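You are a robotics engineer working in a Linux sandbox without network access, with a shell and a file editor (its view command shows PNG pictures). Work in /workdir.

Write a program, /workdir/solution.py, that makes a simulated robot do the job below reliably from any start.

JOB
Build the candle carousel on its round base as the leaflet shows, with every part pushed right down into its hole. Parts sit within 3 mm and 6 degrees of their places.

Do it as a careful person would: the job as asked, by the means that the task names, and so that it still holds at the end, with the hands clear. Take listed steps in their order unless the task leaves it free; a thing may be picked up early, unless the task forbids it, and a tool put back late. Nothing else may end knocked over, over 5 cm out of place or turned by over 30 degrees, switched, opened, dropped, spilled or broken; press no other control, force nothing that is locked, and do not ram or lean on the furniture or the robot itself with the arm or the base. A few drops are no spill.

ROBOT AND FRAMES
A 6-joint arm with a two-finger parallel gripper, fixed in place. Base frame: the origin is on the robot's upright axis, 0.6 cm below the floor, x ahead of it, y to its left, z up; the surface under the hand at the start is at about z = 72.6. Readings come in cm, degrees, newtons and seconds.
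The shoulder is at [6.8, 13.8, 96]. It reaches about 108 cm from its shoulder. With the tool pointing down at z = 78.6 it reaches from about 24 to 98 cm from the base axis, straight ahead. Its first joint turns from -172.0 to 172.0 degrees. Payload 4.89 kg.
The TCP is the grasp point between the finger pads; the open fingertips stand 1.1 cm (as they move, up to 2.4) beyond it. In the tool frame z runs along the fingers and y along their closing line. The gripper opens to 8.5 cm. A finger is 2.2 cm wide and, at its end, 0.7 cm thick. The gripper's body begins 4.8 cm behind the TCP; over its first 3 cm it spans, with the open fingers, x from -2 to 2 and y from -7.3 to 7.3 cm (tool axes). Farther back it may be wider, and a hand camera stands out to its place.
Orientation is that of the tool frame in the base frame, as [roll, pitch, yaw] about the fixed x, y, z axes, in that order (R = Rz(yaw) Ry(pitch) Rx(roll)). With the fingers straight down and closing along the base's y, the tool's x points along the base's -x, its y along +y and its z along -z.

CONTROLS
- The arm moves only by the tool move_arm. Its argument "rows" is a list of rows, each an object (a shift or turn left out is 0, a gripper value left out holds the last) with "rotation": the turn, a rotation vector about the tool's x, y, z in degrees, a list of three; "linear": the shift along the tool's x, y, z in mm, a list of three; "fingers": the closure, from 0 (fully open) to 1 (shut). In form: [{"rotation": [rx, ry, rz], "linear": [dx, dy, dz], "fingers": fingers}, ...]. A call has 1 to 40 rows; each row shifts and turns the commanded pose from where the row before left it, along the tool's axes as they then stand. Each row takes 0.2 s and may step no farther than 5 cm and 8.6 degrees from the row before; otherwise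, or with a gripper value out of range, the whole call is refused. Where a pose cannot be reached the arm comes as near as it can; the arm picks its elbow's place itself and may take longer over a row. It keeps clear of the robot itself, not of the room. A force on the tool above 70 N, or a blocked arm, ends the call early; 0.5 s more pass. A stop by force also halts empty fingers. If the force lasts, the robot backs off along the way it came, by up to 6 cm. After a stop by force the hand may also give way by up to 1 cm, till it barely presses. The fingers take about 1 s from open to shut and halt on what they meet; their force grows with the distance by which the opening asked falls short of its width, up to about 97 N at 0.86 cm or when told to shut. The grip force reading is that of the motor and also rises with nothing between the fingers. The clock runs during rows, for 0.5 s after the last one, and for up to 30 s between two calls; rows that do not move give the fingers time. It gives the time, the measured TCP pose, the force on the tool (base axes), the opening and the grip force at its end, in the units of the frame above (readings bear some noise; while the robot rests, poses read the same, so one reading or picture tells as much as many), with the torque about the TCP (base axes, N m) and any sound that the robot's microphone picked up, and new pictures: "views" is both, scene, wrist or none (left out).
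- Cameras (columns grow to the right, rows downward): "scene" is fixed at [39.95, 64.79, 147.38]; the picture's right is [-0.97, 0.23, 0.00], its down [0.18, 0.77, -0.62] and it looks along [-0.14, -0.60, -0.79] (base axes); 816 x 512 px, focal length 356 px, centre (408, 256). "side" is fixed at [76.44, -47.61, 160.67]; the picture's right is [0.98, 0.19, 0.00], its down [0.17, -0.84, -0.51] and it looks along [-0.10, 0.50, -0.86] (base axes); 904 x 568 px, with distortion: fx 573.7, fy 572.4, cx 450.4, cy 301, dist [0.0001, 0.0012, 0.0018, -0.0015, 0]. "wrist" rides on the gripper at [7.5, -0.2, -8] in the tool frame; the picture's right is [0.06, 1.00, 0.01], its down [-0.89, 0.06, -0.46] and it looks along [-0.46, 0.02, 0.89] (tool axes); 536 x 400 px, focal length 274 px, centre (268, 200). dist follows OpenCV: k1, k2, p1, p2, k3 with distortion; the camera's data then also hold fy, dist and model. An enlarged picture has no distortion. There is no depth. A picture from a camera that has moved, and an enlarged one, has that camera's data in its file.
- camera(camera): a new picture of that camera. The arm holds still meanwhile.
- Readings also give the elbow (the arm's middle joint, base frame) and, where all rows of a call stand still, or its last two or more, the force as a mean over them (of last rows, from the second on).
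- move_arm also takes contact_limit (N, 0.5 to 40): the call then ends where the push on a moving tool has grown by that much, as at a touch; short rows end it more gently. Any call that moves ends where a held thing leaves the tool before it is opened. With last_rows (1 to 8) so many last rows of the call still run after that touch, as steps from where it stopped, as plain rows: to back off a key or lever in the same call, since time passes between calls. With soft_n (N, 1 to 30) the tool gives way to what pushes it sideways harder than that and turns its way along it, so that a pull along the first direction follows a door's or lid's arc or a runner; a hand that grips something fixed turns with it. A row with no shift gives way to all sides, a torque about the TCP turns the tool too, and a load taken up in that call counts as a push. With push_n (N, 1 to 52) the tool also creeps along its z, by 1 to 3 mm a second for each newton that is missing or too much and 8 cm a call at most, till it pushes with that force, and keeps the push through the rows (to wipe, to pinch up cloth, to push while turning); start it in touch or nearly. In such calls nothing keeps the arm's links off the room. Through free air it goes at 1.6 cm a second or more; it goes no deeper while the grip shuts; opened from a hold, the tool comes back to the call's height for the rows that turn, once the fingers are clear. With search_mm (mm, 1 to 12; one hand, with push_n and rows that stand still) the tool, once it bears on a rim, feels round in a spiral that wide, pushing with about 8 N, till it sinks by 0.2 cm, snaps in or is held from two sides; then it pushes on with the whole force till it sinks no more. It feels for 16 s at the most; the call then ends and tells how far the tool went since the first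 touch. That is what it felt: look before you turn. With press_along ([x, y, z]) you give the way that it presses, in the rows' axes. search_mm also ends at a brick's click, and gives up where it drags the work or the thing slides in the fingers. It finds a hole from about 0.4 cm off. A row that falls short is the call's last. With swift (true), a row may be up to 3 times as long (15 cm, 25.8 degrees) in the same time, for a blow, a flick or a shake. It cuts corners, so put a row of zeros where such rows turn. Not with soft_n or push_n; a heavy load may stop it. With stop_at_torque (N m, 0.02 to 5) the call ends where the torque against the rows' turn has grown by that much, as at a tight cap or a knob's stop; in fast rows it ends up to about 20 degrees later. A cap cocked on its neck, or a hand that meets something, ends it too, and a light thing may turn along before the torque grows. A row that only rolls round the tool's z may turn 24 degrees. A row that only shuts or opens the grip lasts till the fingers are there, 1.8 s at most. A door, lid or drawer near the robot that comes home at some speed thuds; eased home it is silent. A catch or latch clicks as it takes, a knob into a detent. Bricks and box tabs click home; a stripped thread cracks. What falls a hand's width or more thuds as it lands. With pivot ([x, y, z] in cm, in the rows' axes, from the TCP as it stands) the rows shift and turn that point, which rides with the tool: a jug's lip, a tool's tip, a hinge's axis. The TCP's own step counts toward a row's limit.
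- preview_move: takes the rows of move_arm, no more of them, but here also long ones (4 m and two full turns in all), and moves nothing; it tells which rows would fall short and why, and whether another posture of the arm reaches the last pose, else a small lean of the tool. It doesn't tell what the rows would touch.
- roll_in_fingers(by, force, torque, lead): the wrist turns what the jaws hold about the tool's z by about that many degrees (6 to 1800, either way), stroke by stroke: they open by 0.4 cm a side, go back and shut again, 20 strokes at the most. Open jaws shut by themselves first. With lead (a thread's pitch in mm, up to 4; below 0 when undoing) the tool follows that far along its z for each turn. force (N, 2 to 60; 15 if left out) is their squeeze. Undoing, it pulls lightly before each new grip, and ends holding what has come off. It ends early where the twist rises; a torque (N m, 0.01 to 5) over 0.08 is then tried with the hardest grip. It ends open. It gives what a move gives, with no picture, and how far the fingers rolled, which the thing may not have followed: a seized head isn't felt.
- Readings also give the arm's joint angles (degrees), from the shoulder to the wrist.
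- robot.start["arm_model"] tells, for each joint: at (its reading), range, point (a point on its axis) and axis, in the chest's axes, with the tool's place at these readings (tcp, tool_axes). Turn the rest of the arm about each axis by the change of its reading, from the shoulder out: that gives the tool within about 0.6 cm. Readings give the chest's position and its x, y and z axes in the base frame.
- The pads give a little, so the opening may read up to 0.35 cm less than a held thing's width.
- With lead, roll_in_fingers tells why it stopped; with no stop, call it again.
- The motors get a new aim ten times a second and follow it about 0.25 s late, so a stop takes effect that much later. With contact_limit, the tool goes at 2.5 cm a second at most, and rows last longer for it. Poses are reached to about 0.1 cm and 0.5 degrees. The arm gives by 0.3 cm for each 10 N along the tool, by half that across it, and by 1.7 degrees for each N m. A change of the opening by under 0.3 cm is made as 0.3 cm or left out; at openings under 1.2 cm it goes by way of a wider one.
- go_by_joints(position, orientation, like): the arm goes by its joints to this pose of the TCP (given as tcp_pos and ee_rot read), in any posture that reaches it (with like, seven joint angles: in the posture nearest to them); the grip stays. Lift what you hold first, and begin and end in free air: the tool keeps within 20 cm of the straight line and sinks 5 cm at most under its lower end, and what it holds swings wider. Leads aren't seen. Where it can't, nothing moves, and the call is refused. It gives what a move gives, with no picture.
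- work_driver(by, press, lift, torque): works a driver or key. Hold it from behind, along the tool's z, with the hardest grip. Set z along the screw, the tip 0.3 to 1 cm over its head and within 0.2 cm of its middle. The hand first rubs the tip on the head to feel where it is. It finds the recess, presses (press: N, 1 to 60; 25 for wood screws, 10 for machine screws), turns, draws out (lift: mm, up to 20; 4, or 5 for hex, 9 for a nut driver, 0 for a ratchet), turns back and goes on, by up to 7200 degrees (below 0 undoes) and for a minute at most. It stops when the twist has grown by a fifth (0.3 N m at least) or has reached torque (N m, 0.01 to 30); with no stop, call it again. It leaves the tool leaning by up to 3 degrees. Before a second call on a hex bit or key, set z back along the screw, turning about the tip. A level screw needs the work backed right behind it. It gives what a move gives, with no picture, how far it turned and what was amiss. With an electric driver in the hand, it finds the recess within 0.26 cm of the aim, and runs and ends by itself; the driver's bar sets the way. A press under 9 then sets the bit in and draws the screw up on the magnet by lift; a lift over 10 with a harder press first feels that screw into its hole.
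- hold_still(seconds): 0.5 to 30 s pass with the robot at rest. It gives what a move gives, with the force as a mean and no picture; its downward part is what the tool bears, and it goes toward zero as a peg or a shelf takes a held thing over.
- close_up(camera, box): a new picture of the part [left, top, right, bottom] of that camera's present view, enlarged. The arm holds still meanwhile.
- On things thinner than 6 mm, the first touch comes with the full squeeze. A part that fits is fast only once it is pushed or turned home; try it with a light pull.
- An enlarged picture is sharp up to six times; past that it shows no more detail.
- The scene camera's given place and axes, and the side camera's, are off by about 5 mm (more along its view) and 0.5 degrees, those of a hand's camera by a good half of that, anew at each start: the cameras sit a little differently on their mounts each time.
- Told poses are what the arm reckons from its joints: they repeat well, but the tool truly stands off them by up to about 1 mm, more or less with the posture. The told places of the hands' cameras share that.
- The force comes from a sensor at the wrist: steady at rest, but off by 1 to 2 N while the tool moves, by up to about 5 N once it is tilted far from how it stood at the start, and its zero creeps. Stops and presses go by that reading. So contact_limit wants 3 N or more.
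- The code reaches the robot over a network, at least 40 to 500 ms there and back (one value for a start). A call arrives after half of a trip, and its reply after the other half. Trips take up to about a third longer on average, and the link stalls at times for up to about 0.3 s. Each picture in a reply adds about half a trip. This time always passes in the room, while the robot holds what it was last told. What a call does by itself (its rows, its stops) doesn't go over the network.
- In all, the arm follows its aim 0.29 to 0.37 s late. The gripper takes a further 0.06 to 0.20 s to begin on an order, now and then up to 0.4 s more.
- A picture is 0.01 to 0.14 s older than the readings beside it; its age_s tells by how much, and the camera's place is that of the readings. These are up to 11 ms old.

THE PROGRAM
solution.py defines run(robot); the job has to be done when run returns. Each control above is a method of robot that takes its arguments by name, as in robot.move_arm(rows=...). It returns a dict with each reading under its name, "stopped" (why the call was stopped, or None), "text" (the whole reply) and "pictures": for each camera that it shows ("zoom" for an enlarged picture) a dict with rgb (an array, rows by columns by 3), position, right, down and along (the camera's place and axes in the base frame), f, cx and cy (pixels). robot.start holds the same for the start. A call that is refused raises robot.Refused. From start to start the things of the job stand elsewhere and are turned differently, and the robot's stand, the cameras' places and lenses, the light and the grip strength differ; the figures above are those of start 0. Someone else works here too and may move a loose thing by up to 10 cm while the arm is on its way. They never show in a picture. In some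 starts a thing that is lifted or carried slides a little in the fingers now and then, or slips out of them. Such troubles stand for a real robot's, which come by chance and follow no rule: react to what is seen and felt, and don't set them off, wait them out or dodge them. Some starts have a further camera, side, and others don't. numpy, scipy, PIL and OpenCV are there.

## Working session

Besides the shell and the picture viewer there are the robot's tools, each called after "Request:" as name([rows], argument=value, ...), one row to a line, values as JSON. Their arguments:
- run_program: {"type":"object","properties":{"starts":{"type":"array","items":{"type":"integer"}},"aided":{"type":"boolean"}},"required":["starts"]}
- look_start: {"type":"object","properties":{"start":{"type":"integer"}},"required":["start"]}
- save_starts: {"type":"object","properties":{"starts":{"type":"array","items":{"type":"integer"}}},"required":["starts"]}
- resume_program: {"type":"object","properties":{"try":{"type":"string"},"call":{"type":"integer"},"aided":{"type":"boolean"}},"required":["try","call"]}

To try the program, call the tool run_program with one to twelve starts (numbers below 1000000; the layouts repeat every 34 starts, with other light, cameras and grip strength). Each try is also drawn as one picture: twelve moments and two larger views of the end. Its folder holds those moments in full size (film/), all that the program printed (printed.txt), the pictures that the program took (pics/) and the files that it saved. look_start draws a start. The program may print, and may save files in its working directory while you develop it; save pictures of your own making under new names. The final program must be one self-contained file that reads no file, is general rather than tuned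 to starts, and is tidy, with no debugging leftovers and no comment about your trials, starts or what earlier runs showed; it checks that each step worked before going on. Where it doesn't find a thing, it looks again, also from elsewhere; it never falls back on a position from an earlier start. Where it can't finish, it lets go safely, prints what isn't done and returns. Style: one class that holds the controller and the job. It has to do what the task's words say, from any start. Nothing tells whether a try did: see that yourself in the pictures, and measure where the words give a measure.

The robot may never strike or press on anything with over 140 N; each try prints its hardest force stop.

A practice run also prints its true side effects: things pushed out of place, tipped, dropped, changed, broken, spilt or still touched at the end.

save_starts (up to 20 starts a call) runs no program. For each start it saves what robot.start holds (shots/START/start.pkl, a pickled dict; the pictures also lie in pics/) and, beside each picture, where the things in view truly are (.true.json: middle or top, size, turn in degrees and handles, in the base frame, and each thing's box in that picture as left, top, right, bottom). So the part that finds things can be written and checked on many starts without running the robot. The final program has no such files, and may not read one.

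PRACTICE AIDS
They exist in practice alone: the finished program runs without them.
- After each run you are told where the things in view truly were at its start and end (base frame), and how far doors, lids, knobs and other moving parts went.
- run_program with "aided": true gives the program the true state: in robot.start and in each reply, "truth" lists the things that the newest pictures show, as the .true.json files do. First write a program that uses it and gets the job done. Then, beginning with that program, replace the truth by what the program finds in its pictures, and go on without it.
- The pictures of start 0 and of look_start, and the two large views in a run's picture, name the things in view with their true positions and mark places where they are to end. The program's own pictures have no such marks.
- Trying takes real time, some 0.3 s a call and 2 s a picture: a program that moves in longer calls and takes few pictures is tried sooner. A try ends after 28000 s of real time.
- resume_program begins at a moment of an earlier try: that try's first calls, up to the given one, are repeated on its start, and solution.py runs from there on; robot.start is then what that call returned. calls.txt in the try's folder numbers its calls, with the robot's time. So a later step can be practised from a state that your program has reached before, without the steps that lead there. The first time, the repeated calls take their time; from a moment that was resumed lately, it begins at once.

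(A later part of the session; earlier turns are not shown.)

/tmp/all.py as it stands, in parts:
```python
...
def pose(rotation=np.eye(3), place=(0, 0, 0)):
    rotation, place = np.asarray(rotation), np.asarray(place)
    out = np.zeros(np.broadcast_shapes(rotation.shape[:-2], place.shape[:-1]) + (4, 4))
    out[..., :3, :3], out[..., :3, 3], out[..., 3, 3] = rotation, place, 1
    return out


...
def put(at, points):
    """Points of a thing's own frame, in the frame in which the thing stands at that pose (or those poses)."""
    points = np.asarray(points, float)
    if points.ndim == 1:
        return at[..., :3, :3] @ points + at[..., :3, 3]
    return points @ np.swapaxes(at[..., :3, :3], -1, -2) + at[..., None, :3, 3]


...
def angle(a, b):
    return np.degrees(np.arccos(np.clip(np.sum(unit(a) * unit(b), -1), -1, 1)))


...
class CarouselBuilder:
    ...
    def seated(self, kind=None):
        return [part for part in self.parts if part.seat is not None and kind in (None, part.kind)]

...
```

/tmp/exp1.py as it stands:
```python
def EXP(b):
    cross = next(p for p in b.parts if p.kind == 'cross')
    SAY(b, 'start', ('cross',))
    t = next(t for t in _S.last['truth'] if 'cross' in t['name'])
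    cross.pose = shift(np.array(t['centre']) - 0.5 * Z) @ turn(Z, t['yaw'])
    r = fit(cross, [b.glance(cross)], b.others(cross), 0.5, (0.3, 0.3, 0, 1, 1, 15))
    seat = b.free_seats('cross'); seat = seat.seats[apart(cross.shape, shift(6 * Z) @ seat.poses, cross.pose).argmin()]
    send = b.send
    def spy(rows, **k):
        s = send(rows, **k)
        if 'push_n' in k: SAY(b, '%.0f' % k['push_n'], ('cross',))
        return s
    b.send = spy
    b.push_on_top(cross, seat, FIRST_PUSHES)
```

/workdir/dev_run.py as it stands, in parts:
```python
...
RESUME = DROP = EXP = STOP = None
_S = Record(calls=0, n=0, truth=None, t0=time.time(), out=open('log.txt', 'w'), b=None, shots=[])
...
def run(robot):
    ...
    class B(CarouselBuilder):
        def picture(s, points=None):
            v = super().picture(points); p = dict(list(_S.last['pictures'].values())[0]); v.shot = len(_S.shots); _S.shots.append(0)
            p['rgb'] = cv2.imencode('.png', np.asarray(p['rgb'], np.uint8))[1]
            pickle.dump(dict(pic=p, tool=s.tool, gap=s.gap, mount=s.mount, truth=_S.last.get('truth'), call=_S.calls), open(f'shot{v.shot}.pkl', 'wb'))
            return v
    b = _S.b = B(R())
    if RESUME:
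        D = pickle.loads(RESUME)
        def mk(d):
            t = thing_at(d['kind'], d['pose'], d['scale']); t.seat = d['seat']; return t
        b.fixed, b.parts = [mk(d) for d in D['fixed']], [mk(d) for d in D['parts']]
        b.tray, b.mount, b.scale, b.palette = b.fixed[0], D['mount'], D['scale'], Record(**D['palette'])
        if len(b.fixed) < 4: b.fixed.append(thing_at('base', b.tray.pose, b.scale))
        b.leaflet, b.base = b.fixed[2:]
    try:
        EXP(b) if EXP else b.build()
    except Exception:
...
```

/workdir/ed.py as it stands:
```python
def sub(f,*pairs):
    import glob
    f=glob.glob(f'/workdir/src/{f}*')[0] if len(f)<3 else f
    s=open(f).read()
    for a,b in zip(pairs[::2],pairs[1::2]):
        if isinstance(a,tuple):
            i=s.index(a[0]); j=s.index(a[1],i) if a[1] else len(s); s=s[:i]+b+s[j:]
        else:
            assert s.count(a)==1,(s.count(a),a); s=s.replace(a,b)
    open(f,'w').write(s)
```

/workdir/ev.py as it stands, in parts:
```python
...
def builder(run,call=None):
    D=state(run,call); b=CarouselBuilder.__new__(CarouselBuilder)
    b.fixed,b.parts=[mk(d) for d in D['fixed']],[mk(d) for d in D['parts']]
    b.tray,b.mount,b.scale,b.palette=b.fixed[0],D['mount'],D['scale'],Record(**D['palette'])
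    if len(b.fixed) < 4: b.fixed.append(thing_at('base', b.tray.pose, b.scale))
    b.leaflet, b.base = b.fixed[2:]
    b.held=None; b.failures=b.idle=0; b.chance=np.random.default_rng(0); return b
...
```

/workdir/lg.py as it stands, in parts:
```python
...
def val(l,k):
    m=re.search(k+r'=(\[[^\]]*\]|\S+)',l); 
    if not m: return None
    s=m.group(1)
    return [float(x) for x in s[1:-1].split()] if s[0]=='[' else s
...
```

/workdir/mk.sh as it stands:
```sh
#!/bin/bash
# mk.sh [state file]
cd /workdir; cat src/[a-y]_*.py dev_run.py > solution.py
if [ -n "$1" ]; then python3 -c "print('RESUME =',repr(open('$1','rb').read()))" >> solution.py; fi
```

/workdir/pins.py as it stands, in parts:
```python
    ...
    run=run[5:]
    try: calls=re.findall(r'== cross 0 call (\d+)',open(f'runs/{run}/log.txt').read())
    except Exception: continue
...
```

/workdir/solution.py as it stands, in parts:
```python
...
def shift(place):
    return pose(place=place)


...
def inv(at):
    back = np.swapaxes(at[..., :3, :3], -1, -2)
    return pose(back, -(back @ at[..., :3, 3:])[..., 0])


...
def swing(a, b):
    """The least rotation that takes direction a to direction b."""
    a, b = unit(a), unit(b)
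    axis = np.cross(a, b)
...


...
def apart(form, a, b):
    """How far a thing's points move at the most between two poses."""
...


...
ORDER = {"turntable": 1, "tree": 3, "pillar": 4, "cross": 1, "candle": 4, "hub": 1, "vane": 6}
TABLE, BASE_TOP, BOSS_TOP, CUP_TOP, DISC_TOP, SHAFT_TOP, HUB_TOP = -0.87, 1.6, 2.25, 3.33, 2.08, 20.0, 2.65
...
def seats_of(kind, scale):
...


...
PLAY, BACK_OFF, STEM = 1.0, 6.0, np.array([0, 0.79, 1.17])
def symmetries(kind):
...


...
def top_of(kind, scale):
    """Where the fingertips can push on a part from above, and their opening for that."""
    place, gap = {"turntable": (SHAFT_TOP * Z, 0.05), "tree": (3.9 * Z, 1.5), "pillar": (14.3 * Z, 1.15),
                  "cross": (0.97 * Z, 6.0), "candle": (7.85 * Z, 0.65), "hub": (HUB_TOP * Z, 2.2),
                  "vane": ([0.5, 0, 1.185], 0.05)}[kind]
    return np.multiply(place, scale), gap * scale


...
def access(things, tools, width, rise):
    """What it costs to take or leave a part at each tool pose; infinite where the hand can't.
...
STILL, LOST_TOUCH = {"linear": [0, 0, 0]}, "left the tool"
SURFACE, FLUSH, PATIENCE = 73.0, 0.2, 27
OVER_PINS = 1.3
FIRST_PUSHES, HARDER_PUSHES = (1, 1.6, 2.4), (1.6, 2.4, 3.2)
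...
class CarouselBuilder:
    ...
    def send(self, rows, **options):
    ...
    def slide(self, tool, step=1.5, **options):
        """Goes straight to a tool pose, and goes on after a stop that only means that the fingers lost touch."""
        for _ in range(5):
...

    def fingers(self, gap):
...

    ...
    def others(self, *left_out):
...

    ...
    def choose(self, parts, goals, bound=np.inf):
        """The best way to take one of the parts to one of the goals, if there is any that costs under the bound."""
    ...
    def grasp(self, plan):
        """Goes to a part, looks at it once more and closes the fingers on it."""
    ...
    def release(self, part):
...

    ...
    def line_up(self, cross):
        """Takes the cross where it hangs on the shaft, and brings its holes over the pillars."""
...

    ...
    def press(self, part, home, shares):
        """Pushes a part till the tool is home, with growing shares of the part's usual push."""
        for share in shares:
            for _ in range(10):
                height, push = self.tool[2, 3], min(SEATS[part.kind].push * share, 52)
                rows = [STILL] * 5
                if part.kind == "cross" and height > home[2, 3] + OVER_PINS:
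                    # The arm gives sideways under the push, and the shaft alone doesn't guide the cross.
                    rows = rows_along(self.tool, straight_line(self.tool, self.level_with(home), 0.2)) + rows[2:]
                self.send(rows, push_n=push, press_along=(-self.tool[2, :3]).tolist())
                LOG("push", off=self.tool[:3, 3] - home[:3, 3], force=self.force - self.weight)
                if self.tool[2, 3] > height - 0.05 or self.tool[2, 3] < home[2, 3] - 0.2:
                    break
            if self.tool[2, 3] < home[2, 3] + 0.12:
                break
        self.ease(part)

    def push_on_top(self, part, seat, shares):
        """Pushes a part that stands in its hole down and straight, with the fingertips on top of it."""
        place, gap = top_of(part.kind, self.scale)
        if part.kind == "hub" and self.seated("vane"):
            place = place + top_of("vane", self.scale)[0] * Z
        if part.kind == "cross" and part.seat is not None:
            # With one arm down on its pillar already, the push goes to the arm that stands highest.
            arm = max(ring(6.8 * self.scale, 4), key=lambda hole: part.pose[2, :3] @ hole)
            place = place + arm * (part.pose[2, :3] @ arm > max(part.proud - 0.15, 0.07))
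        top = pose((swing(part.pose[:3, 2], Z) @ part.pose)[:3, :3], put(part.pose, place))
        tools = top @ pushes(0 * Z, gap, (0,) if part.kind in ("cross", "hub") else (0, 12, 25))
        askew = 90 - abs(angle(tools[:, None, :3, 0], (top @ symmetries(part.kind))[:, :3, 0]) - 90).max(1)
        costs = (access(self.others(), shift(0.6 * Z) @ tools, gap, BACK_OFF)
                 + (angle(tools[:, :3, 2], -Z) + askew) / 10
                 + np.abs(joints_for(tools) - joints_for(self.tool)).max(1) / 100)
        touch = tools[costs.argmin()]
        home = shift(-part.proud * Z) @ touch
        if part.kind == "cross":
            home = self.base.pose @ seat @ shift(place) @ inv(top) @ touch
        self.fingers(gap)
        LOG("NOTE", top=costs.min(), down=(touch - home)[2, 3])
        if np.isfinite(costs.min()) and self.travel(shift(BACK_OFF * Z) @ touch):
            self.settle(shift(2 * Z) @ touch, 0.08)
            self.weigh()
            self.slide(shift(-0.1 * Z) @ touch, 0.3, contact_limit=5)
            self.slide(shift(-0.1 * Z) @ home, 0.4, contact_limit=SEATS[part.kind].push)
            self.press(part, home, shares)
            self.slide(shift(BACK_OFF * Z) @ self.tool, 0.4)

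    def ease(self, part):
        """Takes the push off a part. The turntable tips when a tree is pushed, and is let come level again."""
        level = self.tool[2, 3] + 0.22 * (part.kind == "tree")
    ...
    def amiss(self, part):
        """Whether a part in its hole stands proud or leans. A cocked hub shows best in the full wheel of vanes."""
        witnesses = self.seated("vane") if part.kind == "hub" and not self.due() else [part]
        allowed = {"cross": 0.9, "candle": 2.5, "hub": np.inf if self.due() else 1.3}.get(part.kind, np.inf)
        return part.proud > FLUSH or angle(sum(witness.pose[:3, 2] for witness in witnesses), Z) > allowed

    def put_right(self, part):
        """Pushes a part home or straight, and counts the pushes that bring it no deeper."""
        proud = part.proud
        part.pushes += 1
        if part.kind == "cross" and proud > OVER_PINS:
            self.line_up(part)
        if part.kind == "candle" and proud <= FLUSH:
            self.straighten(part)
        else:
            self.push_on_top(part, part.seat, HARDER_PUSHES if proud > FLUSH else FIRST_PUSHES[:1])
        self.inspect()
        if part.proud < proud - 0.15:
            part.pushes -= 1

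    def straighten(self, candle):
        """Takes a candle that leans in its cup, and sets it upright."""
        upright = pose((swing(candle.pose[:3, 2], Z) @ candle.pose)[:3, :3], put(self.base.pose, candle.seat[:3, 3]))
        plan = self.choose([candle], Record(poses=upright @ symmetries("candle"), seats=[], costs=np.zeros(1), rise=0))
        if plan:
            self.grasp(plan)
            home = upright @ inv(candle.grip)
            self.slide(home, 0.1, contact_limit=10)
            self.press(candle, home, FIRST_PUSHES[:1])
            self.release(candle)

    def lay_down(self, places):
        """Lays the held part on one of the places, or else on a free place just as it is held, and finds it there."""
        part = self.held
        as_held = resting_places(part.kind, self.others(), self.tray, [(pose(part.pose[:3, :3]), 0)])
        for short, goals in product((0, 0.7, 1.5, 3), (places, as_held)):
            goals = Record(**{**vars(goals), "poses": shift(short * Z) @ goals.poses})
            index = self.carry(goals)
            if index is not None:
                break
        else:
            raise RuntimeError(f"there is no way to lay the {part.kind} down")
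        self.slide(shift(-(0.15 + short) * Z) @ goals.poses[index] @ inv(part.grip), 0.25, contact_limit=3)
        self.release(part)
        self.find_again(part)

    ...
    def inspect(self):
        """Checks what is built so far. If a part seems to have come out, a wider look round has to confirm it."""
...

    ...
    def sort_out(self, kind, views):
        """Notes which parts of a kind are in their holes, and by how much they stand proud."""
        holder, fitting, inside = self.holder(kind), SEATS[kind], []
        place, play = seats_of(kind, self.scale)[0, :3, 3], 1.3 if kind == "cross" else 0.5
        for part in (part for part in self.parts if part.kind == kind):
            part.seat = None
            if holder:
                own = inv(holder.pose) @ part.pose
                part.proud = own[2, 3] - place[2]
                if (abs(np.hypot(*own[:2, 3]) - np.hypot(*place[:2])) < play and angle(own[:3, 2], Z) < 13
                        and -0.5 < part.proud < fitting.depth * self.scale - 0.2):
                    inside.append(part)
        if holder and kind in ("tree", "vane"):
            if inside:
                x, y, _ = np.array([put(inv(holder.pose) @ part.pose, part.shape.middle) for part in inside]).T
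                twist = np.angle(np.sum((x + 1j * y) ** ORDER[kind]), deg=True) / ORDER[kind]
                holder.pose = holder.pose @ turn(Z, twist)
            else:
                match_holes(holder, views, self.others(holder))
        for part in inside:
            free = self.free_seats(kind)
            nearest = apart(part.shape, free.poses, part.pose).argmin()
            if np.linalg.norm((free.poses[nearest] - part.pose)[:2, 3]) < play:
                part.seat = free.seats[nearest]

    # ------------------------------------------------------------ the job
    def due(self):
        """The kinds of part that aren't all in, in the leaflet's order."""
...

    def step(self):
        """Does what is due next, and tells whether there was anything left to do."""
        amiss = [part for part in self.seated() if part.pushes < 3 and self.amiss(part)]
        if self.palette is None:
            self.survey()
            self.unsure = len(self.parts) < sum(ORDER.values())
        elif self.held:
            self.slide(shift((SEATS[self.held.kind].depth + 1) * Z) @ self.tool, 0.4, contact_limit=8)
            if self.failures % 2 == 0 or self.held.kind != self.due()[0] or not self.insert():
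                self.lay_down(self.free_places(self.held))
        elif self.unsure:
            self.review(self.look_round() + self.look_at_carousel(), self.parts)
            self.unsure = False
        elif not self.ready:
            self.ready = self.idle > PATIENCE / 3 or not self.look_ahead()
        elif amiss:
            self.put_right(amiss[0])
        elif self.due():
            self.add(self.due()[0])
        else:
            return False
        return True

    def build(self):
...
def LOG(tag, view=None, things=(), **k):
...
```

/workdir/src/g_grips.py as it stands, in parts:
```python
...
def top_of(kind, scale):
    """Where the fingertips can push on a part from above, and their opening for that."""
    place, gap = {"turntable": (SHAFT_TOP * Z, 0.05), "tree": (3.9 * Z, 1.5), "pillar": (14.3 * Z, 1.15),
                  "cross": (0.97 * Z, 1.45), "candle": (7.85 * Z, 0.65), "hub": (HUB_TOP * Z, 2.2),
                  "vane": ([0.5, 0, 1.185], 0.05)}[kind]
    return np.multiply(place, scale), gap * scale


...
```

Request:
resume_program(try="053_start8042", call=332, aided=true)

```text
start 8042: the program ran to its end; ended at 619 s after 32 calls; force stops 0; side effects: none; picture: runs/057_start8042/film.png
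truly, at the start (base frame, cm): carousel turntable middle [73.1, 20.9, 83.9], turned 169.0 degrees; small turned tree middle [29.5, 22.5, 75.8], turned 131.0 degrees; small turned tree middle [47.5, 4.5, 76.7], turned 64.0 degrees; small turned tree middle [43.9, 17.1, 76.7], turned 153.0 degrees; turned pillar middle [75.0, 11.0, 81.9], turned -48.0 degrees; turned pillar middle [79.6, 15.1, 81.9], turned -5.0 degrees; turned pillar middle [78.5, 7.0, 81.9], turned -63.0 degrees; turned pillar middle [83.2, 11.0, 81.9], turned 163.0 degrees; carousel cross middle [61.8, 2.0, 74.2], turned 84.0 degrees; thin candle middle [32.3, 28.6, 77.6], turned -157.0 degrees; thin candle middle [33.6, 32.8, 77.6], turned 23.0 degrees; thin candle middle [48.1, 42.6, 77.6], turned -55.0 degrees; thin candle middle [50.8, 48.3, 77.6], turned 136.0 degrees; vane hub middle [49.4, 9.4, 75.8], turned -68.0 degrees; wooden vane middle [24.2, 36.3, 75.9], turned 132.0 degrees; wooden vane middle [28.5, 40.1, 75.9], turned 132.0 degrees
truly, at the end (base frame, cm): carousel turntable middle [53.9, 25.5, 84.6], turned -168.0 degrees; small turned tree middle [51.8, 24.2, 78.8], turned -92.0 degrees; small turned tree middle [53.4, 29.4, 79.6], turned 118.0 degrees; small turned tree middle [57.1, 25.4, 79.1], turned 160.0 degrees; turned pillar middle [47.5, 27.2, 81.9], turned 85.0 degrees; turned pillar middle [53.7, 20.2, 81.9], turned 30.0 degrees; turned pillar middle [60.8, 26.4, 81.9], turned -49.0 degrees; turned pillar middle [54.6, 33.5, 81.9], turned -110.0 degrees; carousel cross middle [53.7, 24.2, 93.8], turned 87.0 degrees; thin candle middle [32.3, 28.6, 77.6], turned -157.0 degrees; thin candle middle [33.6, 32.8, 77.6], turned 23.0 degrees; thin candle middle [48.1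, 42.6, 77.6], turned -55.0 degrees; thin candle middle [50.8, 48.3, 77.6], turned 136.0 degrees; vane hub middle [49.4, 9.4, 75.8], turned -68.0 degrees; wooden vane middle [24.2, 36.3, 75.9], turned 132.0 degrees; wooden vane middle [28.5, 40.1, 75.9], turned 132.0 degrees
start s0 [ 54.23  26.86 103.32] F [-0.1  1.2 -1.2] gap 6.24 [54.2, 26.9, 94.4] t1 [93.7, 95.1]
24 s2 [54.32 26.81 96.61] F [ 0.03  0.47 20.22] gap 6.57 [54.2, 26.9, 94.4] t0 [93.8, 94.9]
24 s3 [54.27 26.83 96.8 ] F [ 0.28  1.38 23.75] gap 5.79 [54.2, 26.9, 94.4] t0 [93.8, 94.9]
38 s4 [54.17 26.83 95.59] F [ 0.77 -0.43 29.76] gap 6.51 [54.0, 26.6, 94.2] t21 [90.9, 97.5]
38 s5 [54.26 26.61 94.68] F [ 0.27  0.4  25.4 ] gap 6.51 [54.0, 24.6, 94.2] t18 [91.2, 97.1]
38 s6 [54.21 26.82 93.33] F [ 0.34 -1.52 21.14] gap 8.73 [54.0, 24.5, 94.1] t5 [93.0, 95.2]
38 s7 [54.36 26.82 93.04] F [ 0.33 -1.55 33.19] gap 8.79 [54.1, 24.7, 94.1] t1 [93.5, 94.7]
38 s8 [54.26 26.77 93.03] F [ 0.56 -1.25 37.75] gap 8.79 [54.0, 24.7, 94.1] t1 [93.5, 94.6]
52 s9 [54.31 26.82 92.77] F [ 0.47 -1.49 48.37] gap 8.79 [54.0, 24.8, 93.8] t0 [93.2, 94.4]
52 s10 [54.33 26.78 92.77] F [ 0.69 -2.15 52.13] gap 8.79 [54.1, 24.7, 93.8] t1 [93.2, 94.4]
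```

```bash
cd /workdir; ./mk.sh runs/054_start8042/state304.pkl; sed -i 's/"cross": (0.97 \* Z, 1.45)/"cross": (0.97 * Z, 0.85)/' solution.py; cat /tmp/exp1.py >> solution.py; sed -n 45,125p src/c_arm.py
```

```text
    x = -np.cos(sixth) * link - np.sin(sixth) * np.cross(z, link)
    points = [elbow + (knee - elbow) * share for share in (0.2, 0.4, 0.6, 0.8, 1)]
    points += [knee + 7 * left, wrist - 12 * link, wrist - 6 * link, wrist - 2 * z, wrist + 4 * z]
    return pose(np.stack([x, np.cross(z, x), z], -1), wrist + HAND * z), np.stack(points, -2)


def fingertip(gap):
    """How far the fingertips stand beyond the TCP."""
    return np.sqrt(5.7 ** 2 - (gap / 2 - 0.55) ** 2) - 3.3


def closure(gap):
    return float(np.clip(1 - gap / FULL_GAP, 0, 1))


def ball_grid(xs, first, last, count, radius):
    """Balls (x, y, z, radius) at each x, along a line between two points (y, z)."""
    return [(x, y, z, radius) for x in xs for y, z in np.linspace(first, last, count)]


@lru_cache(None)
def finger_balls(gap):
    """Balls that fill the fingers at that opening, in the tool's frame."""
    half, tip = gap / 2, fingertip(gap)
    joint = (np.interp(gap, [0, 2.5, 8.5], [5.7, 6.1, 6.45]), np.interp(gap, [0, 2.5, 8.5], [-6.5, -7.2, -9]))
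    balls = np.array(
        ball_grid(np.linspace(-0.8, 0.8, 4), (half + 0.33, tip - 0.3), (half + 0.33, tip - 3.5), 8, 0.33)
        + ball_grid(np.linspace(-0.98, 0.98, 5), (half + 0.12, tip - 0.12), (half + 0.53, tip - 0.12), 2, 0.12)
        + ball_grid((-0.98, 0.98), (half + 0.12, tip - 0.55), (half + 0.12, tip - 3.7), 8, 0.12)
        + ball_grid((-0.3, 0.3), (half + 0.8, tip - 1.2), (half + 0.8, tip - 4.0), 4, 0.55)
        + ball_grid((-1.3, 0, 1.3), (half + 0.75, tip - 4.6), (1.3, -8), 5, 0.7)
        + ball_grid((-1.1, 0, 1.1), (half + 2.35, tip - 5.1), joint, 5, 0.8))
    return np.vstack([balls, balls * [1, -1, 1, 1]])


@lru_cache(None)
def hand_balls(gap):
    """Balls that fill the whole hand with its camera."""
    return np.vstack([finger_balls(gap), ball_grid((-0.6, 0.6), (-1.2, -6.6), (1.2, -6.6), 2, 1.8),
                      ball_grid((0,), (-4.2, -9), (4.2, -9), 5, 2.3), ball_grid((0,), (0, -12), (0, -18), 4, 4.3),
                      ball_grid((-3.9,), (-1.3, -9.5), (1.3, -9.5), 2, 1.9),
                      ball_grid((-3.9,), (-1.3, -11.5), (1.3, -11.5), 2, 1.9),
                      [(8.1, 0, -9.9, 2.2), (5.4, 0, -11.5, 2.0), (7.5, 0, -12.3, 1.8), (2.2, 0, -9.3, 1.8)]])


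def clearance(things, tools, gap, load=None, limit=2.0):
    """How far the hand, the arm and the load's points (tool frame) stay from the things, at each tool pose.

    Whatever lies farther from the fingertips counts as somewhat larger than it is.
    """
    balls = hand_balls(round(gap, 1))
    points, radii = balls[:, :3], balls[:, 3] + np.interp(balls[:, 2], [-12, -1.5], [0.6, 0])
    if load is not None:
        points, radii = np.vstack([points, load]), np.r_[radii, np.zeros(len(load))]
    links = arm_at(joints_for(tools))[1]
    points, radii = np.concatenate([put(tools, points), links], -2), np.r_[radii, np.full(links.shape[-2], 6.5)]
    return (distance_to(things, points, radii + limit) - radii).min(-1)


def joint_line(start, end, step, degrees):
    """Tool poses along a straight line between two sets of joint angles, no farther apart than that."""
    shares = np.linspace(0, 1, 41)
    poses = arm_at(start + (end - start) * shares[:, None])[0]
    hops = inv(poses[:-1]) @ poses[1:]
    run = np.r_[0, np.cumsum(np.maximum(np.linalg.norm(hops[:, :3, 3], axis=1) / step,
                                        np.degrees(np.linalg.norm(rotvec(hops), axis=1)) / degrees) + 1e-9)]
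    shares = np.interp(np.linspace(0, run[-1], int(run[-1]) + 2)[1:], run, shares)
    return arm_at(start + (end - start) * shares[:, None])[0]


def straight_line(start, end, step, degrees=4.0):
    way, twist = end[:3, 3] - start[:3, 3], rotvec(inv(start) @ end)
    count = int(max(np.linalg.norm(way) / step, np.degrees(np.linalg.norm(twist)) / degrees)) + 1
    shares = np.arange(1, count + 1)[:, None] / count
    return shift(way * shares) @ start @ pose(spin(twist * shares))


def routes(things, start, end, gap, load):
    """Clear ways between two tool poses as lists of joint angles, low and short ones first."""
    ends = np.stack([start, end])
    first, last = joints_for(ends)
```

Request:
resume_program(try="053_start8042", call=332, aided=true)

```text
start 8042: the program ran to its end; ended at 620 s after 36 calls; force stops 0; side effects: carousel turntable is still touched; picture: runs/058_start8042/film.png
truly, at the start (base frame, cm): carousel turntable middle [73.1, 20.9, 83.9], turned 169.0 degrees; small turned tree middle [29.5, 22.5, 75.8], turned 131.0 degrees; small turned tree middle [47.5, 4.5, 76.7], turned 64.0 degrees; small turned tree middle [43.9, 17.1, 76.7], turned 153.0 degrees; turned pillar middle [75.0, 11.0, 81.9], turned -48.0 degrees; turned pillar middle [79.6, 15.1, 81.9], turned -5.0 degrees; turned pillar middle [78.5, 7.0, 81.9], turned -63.0 degrees; turned pillar middle [83.2, 11.0, 81.9], turned 163.0 degrees; carousel cross middle [61.8, 2.0, 74.2], turned 84.0 degrees; thin candle middle [32.3, 28.6, 77.6], turned -157.0 degrees; thin candle middle [33.6, 32.8, 77.6], turned 23.0 degrees; thin candle middle [48.1, 42.6, 77.6], turned -55.0 degrees; thin candle middle [50.8, 48.3, 77.6], turned 136.0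 degrees; vane hub middle [49.4, 9.4, 75.8], turned -68.0 degrees; wooden vane middle [24.2, 36.3, 75.9], turned 132.0 degrees; wooden vane middle [28.5, 40.1, 75.9], turned 132.0 degrees
truly, at the end (base frame, cm): carousel turntable middle [53.9, 26.7, 90.2], turned -168.0 degrees; small turned tree middle [51.5, 24.6, 84.7], turned -94.0 degrees; small turned tree middle [53.2, 29.9, 84.7], turned 117.0 degrees; small turned tree middle [56.8, 25.8, 84.6], turned 159.0 degrees; turned pillar middle [47.5, 27.2, 81.9], turned 85.0 degrees; turned pillar middle [53.7, 20.1, 81.9], turned 30.0 degrees; turned pillar middle [60.8, 26.4, 81.9], turned -49.0 degrees; turned pillar middle [54.5, 33.5, 81.9], turned -110.0 degrees; carousel cross middle [53.9, 26.6, 95.4], turned 86.0 degrees; thin candle middle [32.3, 28.6, 77.6], turned -157.0 degrees; thin candle middle [33.6, 32.8, 77.6], turned 23.0 degrees; thin candle middle [48.1, 42.6, 77.6], turned -55.0 degrees; thin candle middle [50.8, 48.2, 77.6], turned 136.0 degrees; vane hub middle [49.4, 9.4, 75.8], turned -68.0 degrees; wooden vane middle [24.2, 36.3, 75.9], turned 132.0 degrees; wooden vane middle [28.5, 40.1, 75.9], turned 132.0 degrees
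start s0 [ 54.23  26.86 103.32] F [-0.1  1.2 -1.2] gap 6.24 [54.2, 26.9, 94.4] t1 [93.7, 95.1]
24 s2 [54.27 26.8  97.31] F [ 1.09  1.61 21.91] gap 0.87 [54.1, 26.8, 94.4] t0 [93.9, 94.9]
38 s3 [54.35 26.87 97.32] F [-0.08  1.84 37.44] gap 0.87 [54.2, 26.9, 94.4] t0 [93.9, 94.9]
52 s4 [54.28 26.78 96.61] F [ 0.91  2.02 42.58] gap 0.93 [54.1, 26.8, 93.7] t0 [93.1, 94.2]
52 s5 [54.29 26.81 95.85] F [ 0.42  2.46 43.12] gap 0.69 [54.2, 26.8, 92.9] t0 [92.3, 93.5]
52 s6 [54.24 26.81 95.27] F [ 0.6   2.42 46.02] gap 0.63 [54.1, 26.8, 92.3] t0 [91.8, 92.8]
52 s7 [54.25 26.81 94.93] F [ 0.16  2.57 47.59] gap 0.63 [54.1, 26.8, 92.0] t0 [91.4, 92.5]
52 s8 [54.26 26.79 94.49] F [ 0.15  2.33 47.55] gap 0.63 [54.1, 26.8, 91.5] t0 [91.0, 92.0]
52 s9 [54.27 26.8  94.09] F [-0.13  2.92 47.79] gap 0.63 [54.1, 26.8, 91.1] t0 [90.6, 91.6]
52 s10 [54.25 26.8  93.68] F [ 0.62  2.63 47.91] gap 0.63 [54.1, 26.8, 90.7] t0 [90.2, 91.2]
52 s11 [54.2  26.78 93.35] F [ 1.33  2.71 47.92] gap 0.63 [54.1, 26.8, 90.4] t0 [89.9, 90.9]
52 s12 [54.26 26.8  93.  ] F [-0.16  2.75 48.35] gap 0.63 [54.1, 26.8, 90.0] t0 [89.5, 90.6]
52 s13 [54.22 26.77 92.68] F [ 1.06  2.1  48.23] gap 0.63 [54.1, 26.8, 89.7] t0 [89.2, 90.2]
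```

```bash
cd /workdir; cat > need.py <<'E'
import sys,re,glob,collections
sys.argv=sys.argv[:1]
from lg import val
import numpy as np
R=collections.defaultdict(list); left=collections.defaultdict(list)
for f in sorted(glob.glob('/workdir/runs/0[345]*/log.txt')):
    steps=re.split(r'^== ',open(f).read(),flags=re.M)[1:]
    lastsort=None
    for s in steps:
        kind=s.split()[0]; L=s.split('\n')
        for l in L:
            if ' sorted ' in l: lastsort=l
        if not any(' down nudge' in l for l in L): continue
        P=[(val(l,'off')[2],val(l,'force')[2]) for l in L if re.match(r'\d+ c\d+ push',l)]
        held=[F for o,F in P if o>0.25]
        if P: R[kind].append(max(held,default=0))
    if lastsort:
        bad=[x for x in lastsort.split('proud=')[1].split()[:-1] if float(x[2:])>0.2]
        if bad: print(f.split('/')[-2],bad)
for k,v in R.items(): print(k,len(v),np.sort(v)[::-1][:14].round(0))
E
python3 need.py; cat > lean.py <<'E'
from ev import *
import re
A=[]
for run in sorted(glob.glob('runs/0[45]*/log.txt')):
    calls=re.findall(r'== cross 0 call (\d+)',open(run).read()); run=run.split('/')[1]
    for c in calls[:1]:
        try: b=builder(run,int(c))
        except Exception: continue
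        for p in b.seated('pillar'):
            A.append((angle(p.pose[:3,2],Z), np.linalg.norm((put(p.pose,16*b.scale*Z)-put(b.base.pose,p.seat[:3,3]))[:2]), run))
A.sort(reverse=True); print(len(A)); print(*['%.2f %.2f %s'%a for a in A[:16]],sep='\n')
E
python3 lean.py; sed -n 52,76p src/g_grips.py; sed -n 104,136p src/g_grips.py; sed -n 17,36p src/g_grips.py
```

```text
031_start2287 ['tu0.61']
047_start6038 ['pi0.63', 'cr0.36']
vane 501 [15. 10.  7.  6.  5.  0.  0.  0.  0.  0.  0.  0.  0.  0.]
turntable 95 [27.  0.  0.  0.  0.  0.  0.  0.  0.  0.  0.  0.  0.  0.]
tree 279 [0 0 0 0 0 0 0 0 0 0 0 0 0 0]
pillar 363 [36. 35. 35. 26. 25. 25. 25. 25. 24. 24. 22. 22. 19. 19.]
cross 89 [53. 49. 42. 42. 41. 39. 30. 26. 26. 26. 26. 25. 24. 24.]
candle 336 [15. 15. 15. 15. 15. 15. 14. 14. 14. 14. 14. 14. 14. 14.]
hub 84 [0 0 0 0 0 0 0 0 0 0 0 0 0 0]
224
1.86 0.45 047_start6038
1.84 0.44 054_start8033
1.54 0.39 054_start8033
1.25 0.29 048_start6038
1.19 0.26 048_start6038
0.78 0.22 048_start6038
0.52 0.14 047_start6038
0.50 0.13 044_start6026
0.49 0.09 048_start7013
0.47 0.09 048_start7017
0.46 0.09 048_start7007
0.46 0.10 048_start7013
0.39 0.10 047_start6038
0.37 0.13 042_start5022
0.36 0.07 048_start7013
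0.33 0.07 048_start7017
@lru_cache(None)
def grips(kind, scale):
    """The ways to hold a part, best first, with the tool's pose in the part's frame.

    A skewed grip only serves to move the part elsewhere, unless the part turns square as the fingers close.
    """
    (holds, best_lean, depths), part, found = holds_of(kind, scale), [thing_at(kind, np.eye(4), scale)], []
    rolls = (0, 180) if kind in ("cross", "vane") else (0,)
    azimuths = range(0, 360 // len(symmetries(kind)), 15) if kind in ("turntable", "hub") else (0,)
    for (spot, lean), depth, roll in product([(spot, lean) for spot in holds for lean in spot.leans], depths, rolls):
        width, skew = spot.width * scale, angle(spot.closing, Y)
        hand = turn(Z, spot.azimuth) @ turn(Y, 180 + lean) @ turn(Z, roll) @ shift((depth - fingertip(width)) * Z)
        flat = spot.closing if spot.square is None else spot.square
        tool, square = shift(spot.place * scale) @ swing(Y, np.stack([spot.closing, flat])) @ hand
        balls = hand_balls(round(width + 0.7, 1))
        centres = put(tool @ shift(-np.arange(0, BACK_OFF)[:, None] * Z), balls[:, :3])
        if not (skew and lean % 20) and np.min(distance_to(part, centres, 5.0) - balls[:, 3]) > 0.22:
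            odd = abs(wrap(lean - best_lean)) / 30 + roll / 90
            cost = spot.cost + 2 * (1 - depth / depths[0]) + odd / (1 + skew / 15)
            square = None if spot.square is None else Record(tool=square, width=np.abs(flat) @ STEM * scale)
            found += [Record(tool=turn(Z, azimuth) @ tool, square=square, skew=skew, width=width, cost=cost)
                      for azimuth in azimuths]
    return sorted(found, key=lambda grip: grip.cost)




def handlings(kind, scale, things, starts, goals, whims, bound=np.inf):
    """For each pose that a part may start from, the cheapest way to take it to one of the goals."""
    asides = np.array([0, -0.3, 0.3]) if kind == "vane" else np.zeros(len(symmetries(kind)))
    best = [Record(cost=bound, grip=None)] * len(starts)
    for grip in grips(kind, scale):
        limits = np.array([way.cost for way in best])
        limits = np.minimum(limits, limits.min() + 3)
        held, cost = grip.tool, grip.cost
        if grip.skew and goals.seats is not None:
            held, cost = (grip.square.tool, cost + 2.5) if grip.square and grip.skew < 50 else (held, np.inf)
        if cost >= limits.max():
            continue
        tools = starts[:, None] @ symmetries(kind) @ grip.tool @ shift(asides[:, None] * Y)
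        costs = access(things, tools.reshape(-1, 4, 4), grip.width, 3.0).reshape(len(starts), -1)
        costs += cost + 4 * abs(asides) + whims(costs.shape[1]) + whims(1)
        if np.any(costs.min(1) + goals.costs.min() < limits):
            costs += np.min(goals.costs + access(things, goals.poses @ held, grip.width, goals.rise))
            for i in np.flatnonzero(costs.min(1) < limits):
                k = costs[i].argmin()
                best[i] = Record(cost=costs[i, k], grip=grip, tool=tools[i, k], aside=asides[k])
    return best


def lies_of(kind):
    """The ways in which a part can be turned when it is let go on a flat place, each with its cost."""
    if kind == "vane":
        lies = [turn(Y, pitch) @ turn(X, roll) for pitch, roll in product((12, 45), (-90, -60, -30, 0, 25))]
        return [(lie, angle((lie @ BLADE)[:3, 2], Z) / 10) for lie in lies] + [(turn(Y, 5) @ turn(X, 150), 16)]
    if kind in ("cross", "hub"):
        return [(turn(Y, pitch), pitch / 30) for pitch in (0, 90, 180)[:3 if kind == "hub" else 1]]
    flat = {"turntable": 104, "tree": 102}.get(kind, 90)

def holds_of(kind, scale):
    """Where a part can be held, the hand's best lean there, and how far the fingertips may go past that place."""
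    if kind == "vane":
        corners = [hold((1.95, 0, 0.6), np.abs(way) @ STEM, 1.5, way, square=Y if way[1] > 0.5 else np.sign(way) * Z)
                   for way in turn(X, np.array([-90, -65, -45, -25, 25, 45, 65]))[:, :3, 1]]
        blade = [hold((8.55, 0, 0.6), 4.64, 3, BLADE[:3, 1]), hold((4, 0, 0.6), 3.0, 4, BLADE[:3, 1]),
                 *(hold(put(BLADE, [7.5, y, 0]), 0.26, 3, BLADE[:3, 2]) for y in (-1.2, 1.2))]
        stem = [hold((x, 0, 0.6), 0.79, cost) for x, cost in [(1.3, 0), (0.8, 0.2), (1.85, 0.6), (-0.2, 1)]]
        return stem + corners + blade + [hold((0, 0, -0.7), 0.79, 3, X)], 0, (0.6, 0.35, 0.1)
    return {"turntable": ([hold(9.9 * Z, 1.6), *(hold(z * Z, 0.59, 1.5) for z in (17.5, 14, 6.5)),
                           hold((4, 0, 1.7), 0.76, 1, Z)], 30, (1.5, 0.7)),
            "tree": ([hold(1.75 * Z, 2.6), hold(2.15 * Z, 2.6, 1), hold(3.3 * Z, 2.0, 1.5)], -20, (0.7, 0.45, 0.25)),
            "pillar": ([hold(10 * Z, 1.8), hold(12.9 * Z, 1.8, 0.3), hold(7.5 * Z, 1.8, 0.5)], 20,
                       (1.7, 1.1, 0.6, 0.2)),
            "cross": ([hold(0.5 * Z, 3.15 + 2.13 / scale, azimuth=45, leans=[0]),
                       *(hold((0, y, 0.5), 2.18, y, X) for y in (3, 5))], 0, (0.3, 0.15)),
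            "candle": ([hold(5.8 * Z, 1.4), hold(4.5 * Z, 1.4, 0.3)], -20, (1.3, 0.8, 0.4, 0.1)),
            "hub": ([hold(1.4 * Z, 4.72)], 0, (0.9, 0.5, 0.1))}[kind]
```

```bash
cd /workdir; python3 - <<'E'
from ed import sub
sub('g','"cross": (0.97 * Z, 1.45)','"cross": (0.97 * Z, 1.1)',
'''    """Where the fingertips can push on a part from above, and their opening for that."""''',
'''    """Where the fingertips can push on a part from above, and their opening for that. Wide apart they buckle."""''')
sub('n',
'''            for _ in range(10):
                height, push''','''            for _ in range(20):
                height, push''',
'''                self.send(rows, push_n=push, press_along=(-self.tool[2, :3]).tolist())
                LOG("push"''','''                if self.send(rows, push_n=push, press_along=(-self.tool[2, :3]).tolist()):
                    self.send([STILL] * 2)
                LOG("push"''',
'''        costs = (access(self.others(), shift(0.6 * Z) @ tools, gap, BACK_OFF)
                 + (angle(tools[:, :3, 2], -Z) + askew) / 10
''','''        things = self.others(*self.seated("turntable")) if part.kind == "cross" else self.others()
        costs = (access(things, shift(0.6 * Z) @ tools, gap, BACK_OFF) + (angle(tools[:, :3, 2], -Z) + askew) / 10
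''',
'''            self.press(part, home, shares)
            self.slide(''','''            self.press(part, home, shares)
            if part.kind == "cross" and self.gap < gap - 0.1:
                # Under a hard push the fingers creep shut, and would take the shaft along.
                self.fingers(gap + 0.4)
            self.slide(''',
'''        allowed = {"cross": 0.9, "candle": 2.5, "hub": np.inf if self.due() else 1.3}.get(part.kind, np.inf)
''','''        braced = any(cross.proud <= FLUSH for cross in self.seated("cross"))
        allowed = {"pillar": np.inf if braced else 0.65, "cross": 0.9, "candle": 2.5,
                   "hub": np.inf if self.due() else 1.3}.get(part.kind, np.inf)
''',
'''        if part.kind == "cross" and proud > OVER_PINS:
            self.line_up(part)
        if part.kind == "candle" and proud <= FLUSH:
''','''        if part.kind == "cross" and proud > OVER_PINS and (
                part.pushes > 1 or apart(part.shape, part.pose, shift(proud * Z) @ self.base.pose @ part.seat) > 0.25):
            self.line_up(part)
        if part.kind in ("pillar", "candle") and proud <= FLUSH:
''',
('    def straighten(self, candle):','    def lay_down'),'''    def straighten(self, part):
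        """Takes a pillar or a candle that leans in its hole, and sets it upright."""
        upright = pose((swing(part.pose[:3, 2], Z) @ part.pose)[:3, :3], put(self.base.pose, part.seat[:3, 3]))
        plan = self.choose([part], Record(poses=upright @ symmetries(part.kind), seats=[], costs=np.zeros(1), rise=0))
        if plan:
            self.grasp(plan)
            home = upright @ inv(part.grip)
            self.slide(home, 0.1, contact_limit=10)
            self.press(part, home, FIRST_PUSHES[:1])
            self.release(part)

''',
'''        place, play = seats_of(kind, self.scale)[0, :3, 3], 1.3 if kind == "cross" else 0.5
''','''        place, play = seats_of(kind, self.scale)[0, :3, 3], 1.3 if kind == "cross" else 0.5
''',
'''                        and -0.5 < part.proud < fitting.depth * self.scale - 0.2):
''','''                        and -0.5 < part.proud < fitting.depth * self.scale - 0.2 or self.threaded(part)):
''',
'''[:2, 3]) < play:
                part.seat = free.seats[nearest]
''','''[:2, 3]) < play or self.threaded(part):
                part.seat = free.seats[nearest]

    def threaded(self, part):
        """Whether the part is a cross that hangs on the shaft, even if cocked on its very tip."""
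        places = [put(inv(turntable.pose), part.pose[:3, 3]) for turntable in self.seated("turntable")]
        return part.kind == "cross" and any(np.hypot(x, y) < 0.8 and z < SHAFT_TOP * self.scale + 0.3
                                            for x, y, z in places)
''',
'''        amiss = [part for part in self.seated() if part.pushes < 3 and self.amiss(part)]
''','''        amiss = [part for kind in ORDER for part in self.seated(kind)
                 if part.pushes < (5 if part.proud > 0.3 else 3) and self.amiss(part)]
''')
E
grep -n "def routes" -A32 src/c_arm.py; grep -n "def apart" -A6 src/*.py; grep -n "def overlaps" -A10 src/*.py; ./mk.sh runs/054_start8042/state304.pkl; cat /tmp/exp1.py >> solution.py
```

```text
122:def routes(things, start, end, gap, load):
123-    """Clear ways between two tool poses as lists of joint angles, low and short ones first."""
124-    ends = np.stack([start, end])
125-    first, last = joints_for(ends)
126-    free = clearance(things, ends, gap, load)
127-    chance, lowest = np.random.default_rng(0), ends[:, 2, 3].min()
128-
129-    def raised(tool, level, aside=0.0):
130-        moved = shift(max(level - tool[2, 3], 0) * Z + aside * chance.normal(size=3) * [1, 1, 0.3]) @ tool
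131-        joints = joints_for(moved) + aside * chance.normal(size=6) * [0, 0, 0, 1, 1, 2]
132-        return np.clip(joints, JOINT_LOW + [0, 0, 10, 0, 0, 0], JOINT_HIGH)
133-
134-    def clear(a, b, sag, overlap):
135-        poses = joint_line(a, b, 0.4, 1.4)
136-        gone = poses[:, None, :3, 3] - ends[:, :3, 3]
137-        checked = (np.arange(len(poses)) % 3 == 0) | (np.linalg.norm(gone, axis=2) < 4 - 2 * free).any(1)
138-        poses, gone = poses[checked], gone[checked]
139-        wanted = np.minimum((free + 0.12 * np.linalg.norm(gone, axis=2)).min(1), 1.8) - 0.3
140-        wanted = np.maximum(wanted, -overlap - (np.linalg.norm(gone, axis=2).min(1) < 0.7))
141-        if sag:
142-            sunk = shift(-np.clip(np.linalg.norm(gone[..., :2], axis=2).min(1)[:, None] - 2, 0, sag) * Z) @ poses
143-            if np.any(distance_to(things, put(sunk, load), 2.0).min(1) < wanted):
144-                return False
145-        return np.all(clearance(things, poses, gap, load) >= wanted)
146-
147-    plain = [[]] + [[raised(tool, lowest + rise) for tool in ends] for rise in range(4, 44, 4)]
148-    winding = [[raised(tool, lowest + rise, 7.0) for tool in ends] for rise in np.tile(np.linspace(5, 40, 30), 3)]
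149-    # A load may slide or tip in the fingers, so it is carried higher than it needs to be where that can be done.
150-    sags = [0] if load is None else [4.0, 0]
151-    for sag, overlap, vias in [*product(sags, [0.15], plain), *product([0], [np.inf], plain + winding)]:
152-        stops = [first, *vias, last]
153-        if all(clear(a, b, sag, overlap) for a, b in zip(stops, stops[1:])):
154-            yield stops
src/a_geometry.py:275:def apart(form, a, b):
src/a_geometry.py-276-    """How far a thing's points move at the most between two poses."""
src/a_geometry.py-277-    return np.linalg.norm(put(a, form.skin[:24]) - put(b, form.skin[:24]), axis=-1).max(-1)
src/e_finding.py:226:def overlaps(part, things):
src/e_finding.py-227-    """Whether a part lies within the things, or is one of the parts in their holes seen once more."""
src/e_finding.py-228-    core, middle = put(part.pose, probes(part.kind)[0][0][1] * part.shape.scale), put(part.pose, part.shape.middle)
src/e_finding.py-229-    fellows = [thing for thing in things if thing.kind == part.kind and thing.seat is not None]
src/e_finding.py-230-    return (any(np.linalg.norm(put(fellow.pose, part.shape.middle) - middle) < 1.2 for fellow in fellows)
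src/e_finding.py-231-            or bool(np.mean(distance_to(things, core, 1.0) < -0.03) > 0.45))
src/e_finding.py-232-
src/e_finding.py-233-
src/e_finding.py-234-def find_parts(kind, count, stance, views, known, spots):
src/e_finding.py-235-    """Up to so many parts of a kind about those spots, besides the known things, of which the tray is the first."""
src/e_finding.py-236-    (core, shell), turns, tray, found = probes(kind), turns_of(kind, stance), known[0], []
```

Request:
resume_program(try="053_start8042", call=332, aided=true)

```text
start 8042: the program ran to its end; ended at 617 s after 34 calls; force stops 0; side effects: the hand isn't clear of carousel turntable; picture: runs/059_start8042/film.png
truly, at the start (base frame, cm): carousel turntable middle [73.1, 20.9, 83.9], turned 169.0 degrees; small turned tree middle [29.5, 22.5, 75.8], turned 131.0 degrees; small turned tree middle [47.5, 4.5, 76.7], turned 64.0 degrees; small turned tree middle [43.9, 17.1, 76.7], turned 153.0 degrees; turned pillar middle [75.0, 11.0, 81.9], turned -48.0 degrees; turned pillar middle [79.6, 15.1, 81.9], turned -5.0 degrees; turned pillar middle [78.5, 7.0, 81.9], turned -63.0 degrees; turned pillar middle [83.2, 11.0, 81.9], turned 163.0 degrees; carousel cross middle [61.8, 2.0, 74.2], turned 84.0 degrees; thin candle middle [32.3, 28.6, 77.6], turned -157.0 degrees; thin candle middle [33.6, 32.8, 77.6], turned 23.0 degrees; thin candle middle [48.1, 42.6, 77.6], turned -55.0 degrees; thin candle middle [50.8, 48.3, 77.6], turned 136.0 degrees; vane hub middle [49.4, 9.4, 75.8], turned -68.0 degrees; wooden vane middle [24.2, 36.3, 75.9], turned 132.0 degrees; wooden vane middle [28.5, 40.1, 75.9], turned 132.0 degrees
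truly, at the end (base frame, cm): carousel turntable middle [54.2, 26.9, 84.4], turned -168.0 degrees; small turned tree middle [51.9, 24.7, 79.0], turned -93.0 degrees; small turned tree middle [53.5, 30.0, 79.0], turned 117.0 degrees; small turned tree middle [57.1, 25.9, 79.0], turned 160.0 degrees; turned pillar middle [47.5, 27.2, 81.9], turned 85.0 degrees; turned pillar middle [53.8, 20.2, 81.9], turned 30.0 degrees; turned pillar middle [60.8, 26.4, 81.9], turned -48.0 degrees; turned pillar middle [54.6, 33.5, 81.9], turned -109.0 degrees; carousel cross middle [54.1, 26.9, 88.8], turned 86.0 degrees; thin candle middle [32.3, 28.6, 77.6], turned -157.0 degrees; thin candle middle [33.6, 32.8, 77.6], turned 23.0 degrees; thin candle middle [48.1, 42.6, 77.6], turned -55.0 degrees; thin candle middle [50.8, 48.3, 77.6], turned 136.0 degrees; vane hub middle [49.4, 9.4, 75.8], turned -68.0 degrees; wooden vane middle [24.2, 36.3, 75.9], turned 132.0 degrees; wooden vane middle [28.5, 40.1, 75.9], turned 132.0 degrees
start s0 [ 54.23  26.86 103.32] F [-0.1  1.2 -1.2] gap 6.24 [54.2, 26.9, 94.4] t1 [93.7, 95.1]
24 s2 [54.33 26.82 97.33] F [-0.64  1.09 21.62] gap 1.05 [54.1, 26.9, 94.4] t1 [93.8, 95.0]
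38 s3 [54.33 26.83 97.31] F [-0.63  1.29 37.66] gap 1.08 [54.1, 26.9, 94.4] t0 [93.9, 94.9]
52 s4 [54.33 26.82 96.6 ] F [ 0.65  0.82 42.5 ] gap 1.08 [54.2, 26.8, 93.7] t0 [93.1, 94.2]
52 s5 [54.21 26.76 95.81] F [ 1.43  1.19 43.21] gap 1.08 [54.0, 26.8, 92.8] t0 [92.3, 93.4]
52 s6 [54.28 26.81 95.07] F [ 1.78  1.01 42.75] gap 1.08 [54.1, 26.8, 92.1] t0 [91.6, 92.6]
52 s7 [54.22 26.74 94.32] F [ 2.18  1.23 42.82] gap 1.08 [54.0, 26.8, 91.4] t0 [90.8, 91.9]
52 s8 [54.27 26.84 93.5 ] F [ 1.86  0.28 42.83] gap 1.05 [54.1, 26.8, 90.6] t0 [90.1, 91.1]
52 s9 [54.23 26.79 92.71] F [ 2.14  1.   43.09] gap 1.08 [54.0, 26.8, 89.8] t0 [89.3, 90.3]
52 s10 [54.23 26.78 91.68] F [ 1.92  0.7  39.63] gap 1.17 [54.0, 27.0, 88.8] t2 [88.0, 89.5]
52 s11 [54.25 26.76 91.72] F [0.6 0.6 2.7] gap 1.11 [54.1, 26.9, 88.7] t2 [87.9, 89.6]
```

```bash
cd /workdir; python3 - <<'E'
from ed import sub
sub('n','''                    self.send([STILL] * 2)
                LOG("push", off=self.tool[:3, 3] - home[:3, 3], force=self.force - self.weight)
''','''                    self.send([STILL] * 2)
                    continue
                LOG("push", off=self.tool[:3, 3] - home[:3, 3], force=self.force - self.weight, opening=self.gap)
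''')
sub('/workdir/dev_run.py','''    except Exception:
''','''    except KeyError as e:
        if 'stop' not in str(e): print(traceback.format_exc()[-600:])
    except Exception:
''','''        D = pickle.loads(RESUME)
''','''        D = pickle.loads(RESUME(robot) if callable(RESUME) else RESUME)
''')
E
cat > multi.py <<'E'
import sys
print('_STATES =',repr([open(f,'rb').read() for f in sys.argv[1:]]))
print('''def RESUME(robot):
    at = next(t['centre'] for t in robot.camera(camera='scene')['truth'] if 'hub' in t['name'])
    return min(_STATES, key=lambda s: min(np.linalg.norm(p['pose'][:2, 3] - at[:2]) for p in pickle.loads(s)['parts'] if p['kind'] == 'hub'))
STOP = lambda b, kind: kind == 'candle' and not b.unsure and not any(p.pushes < (5 if p.proud > 0.3 else 3) and b.amiss(p) for p in b.seated()) or _S.calls > 420
def EXP(b):
    b.inspect(); b.unsure = len(b.parts) < 20; b.ready = True; b.build()''')
E
./mk.sh; python3 multi.py runs/054_start8042/state304.pkl runs/054_start8033/state411.pkl >> solution.py; grep close_up runs/053_start8033/calls.txt | awk '{print $1}' > /tmp/a; ls runs/053_start8033/pics | grep zoom.png | sort -n | cut -d_ -f1 > /tmp/b; paste /tmp/a /tmp/b | grep -E "\s(546|561|564|573)$"
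```

```text
499	546
513	561
516	564
525	573
```

Request:
resume_program(try="053_start8042", call=350, aided=true)

```text
start 8042: the program ran to its end; ended at 889 s after 160 calls; force stops 0; side effects: none; picture: runs/060_start8042/film.png
truly, at the start (base frame, cm): carousel turntable middle [73.1, 20.9, 83.9], turned 169.0 degrees; small turned tree middle [29.5, 22.5, 75.8], turned 131.0 degrees; small turned tree middle [47.5, 4.5, 76.7], turned 64.0 degrees; small turned tree middle [43.9, 17.1, 76.7], turned 153.0 degrees; turned pillar middle [75.0, 11.0, 81.9], turned -48.0 degrees; turned pillar middle [79.6, 15.1, 81.9], turned -5.0 degrees; turned pillar middle [78.5, 7.0, 81.9], turned -63.0 degrees; turned pillar middle [83.2, 11.0, 81.9], turned 163.0 degrees; carousel cross middle [61.8, 2.0, 74.2], turned 84.0 degrees; thin candle middle [32.3, 28.6, 77.6], turned -157.0 degrees; thin candle middle [33.6, 32.8, 77.6], turned 23.0 degrees; thin candle middle [48.1, 42.6, 77.6], turned -55.0 degrees; thin candle middle [50.8, 48.3, 77.6], turned 136.0 degrees; vane hub middle [49.4, 9.4, 75.8], turned -68.0 degrees; wooden vane middle [24.2, 36.3, 75.9], turned 132.0 degrees; wooden vane middle [28.5, 40.1, 75.9], turned 132.0 degrees
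truly, at the end (base frame, cm): carousel turntable middle [54.1, 26.8, 84.4], turned -168.0 degrees; small turned tree middle [51.8, 24.7, 79.0], turned -93.0 degrees; small turned tree middle [53.5, 29.9, 79.0], turned 117.0 degrees; small turned tree middle [57.1, 25.8, 79.0], turned 159.0 degrees; turned pillar middle [47.4, 27.2, 81.9], turned 85.0 degrees; turned pillar middle [53.8, 20.1, 81.9], turned 30.0 degrees; turned pillar middle [60.8, 26.4, 81.9], turned -49.0 degrees; turned pillar middle [54.6, 33.5, 81.9], turned -109.0 degrees; carousel cross middle [54.1, 26.8, 88.5], turned 87.0 degrees; thin candle middle [32.3, 28.6, 77.6], turned -157.0 degrees; thin candle middle [33.6, 32.8, 77.6], turned 23.0 degrees; thin candle middle [48.1, 42.6, 77.6], turned -55.0 degrees; thin candle middle [50.8, 48.2, 77.6], turned 136.0 degrees; vane hub middle [49.4, 9.4, 75.8], turned -68.0 degrees; wooden vane middle [24.2, 36.3, 75.9], turned 132.0 degrees; wooden vane middle [28.5, 40.1, 75.9], turned 132.0 degrees
the cross isn't where it was
```

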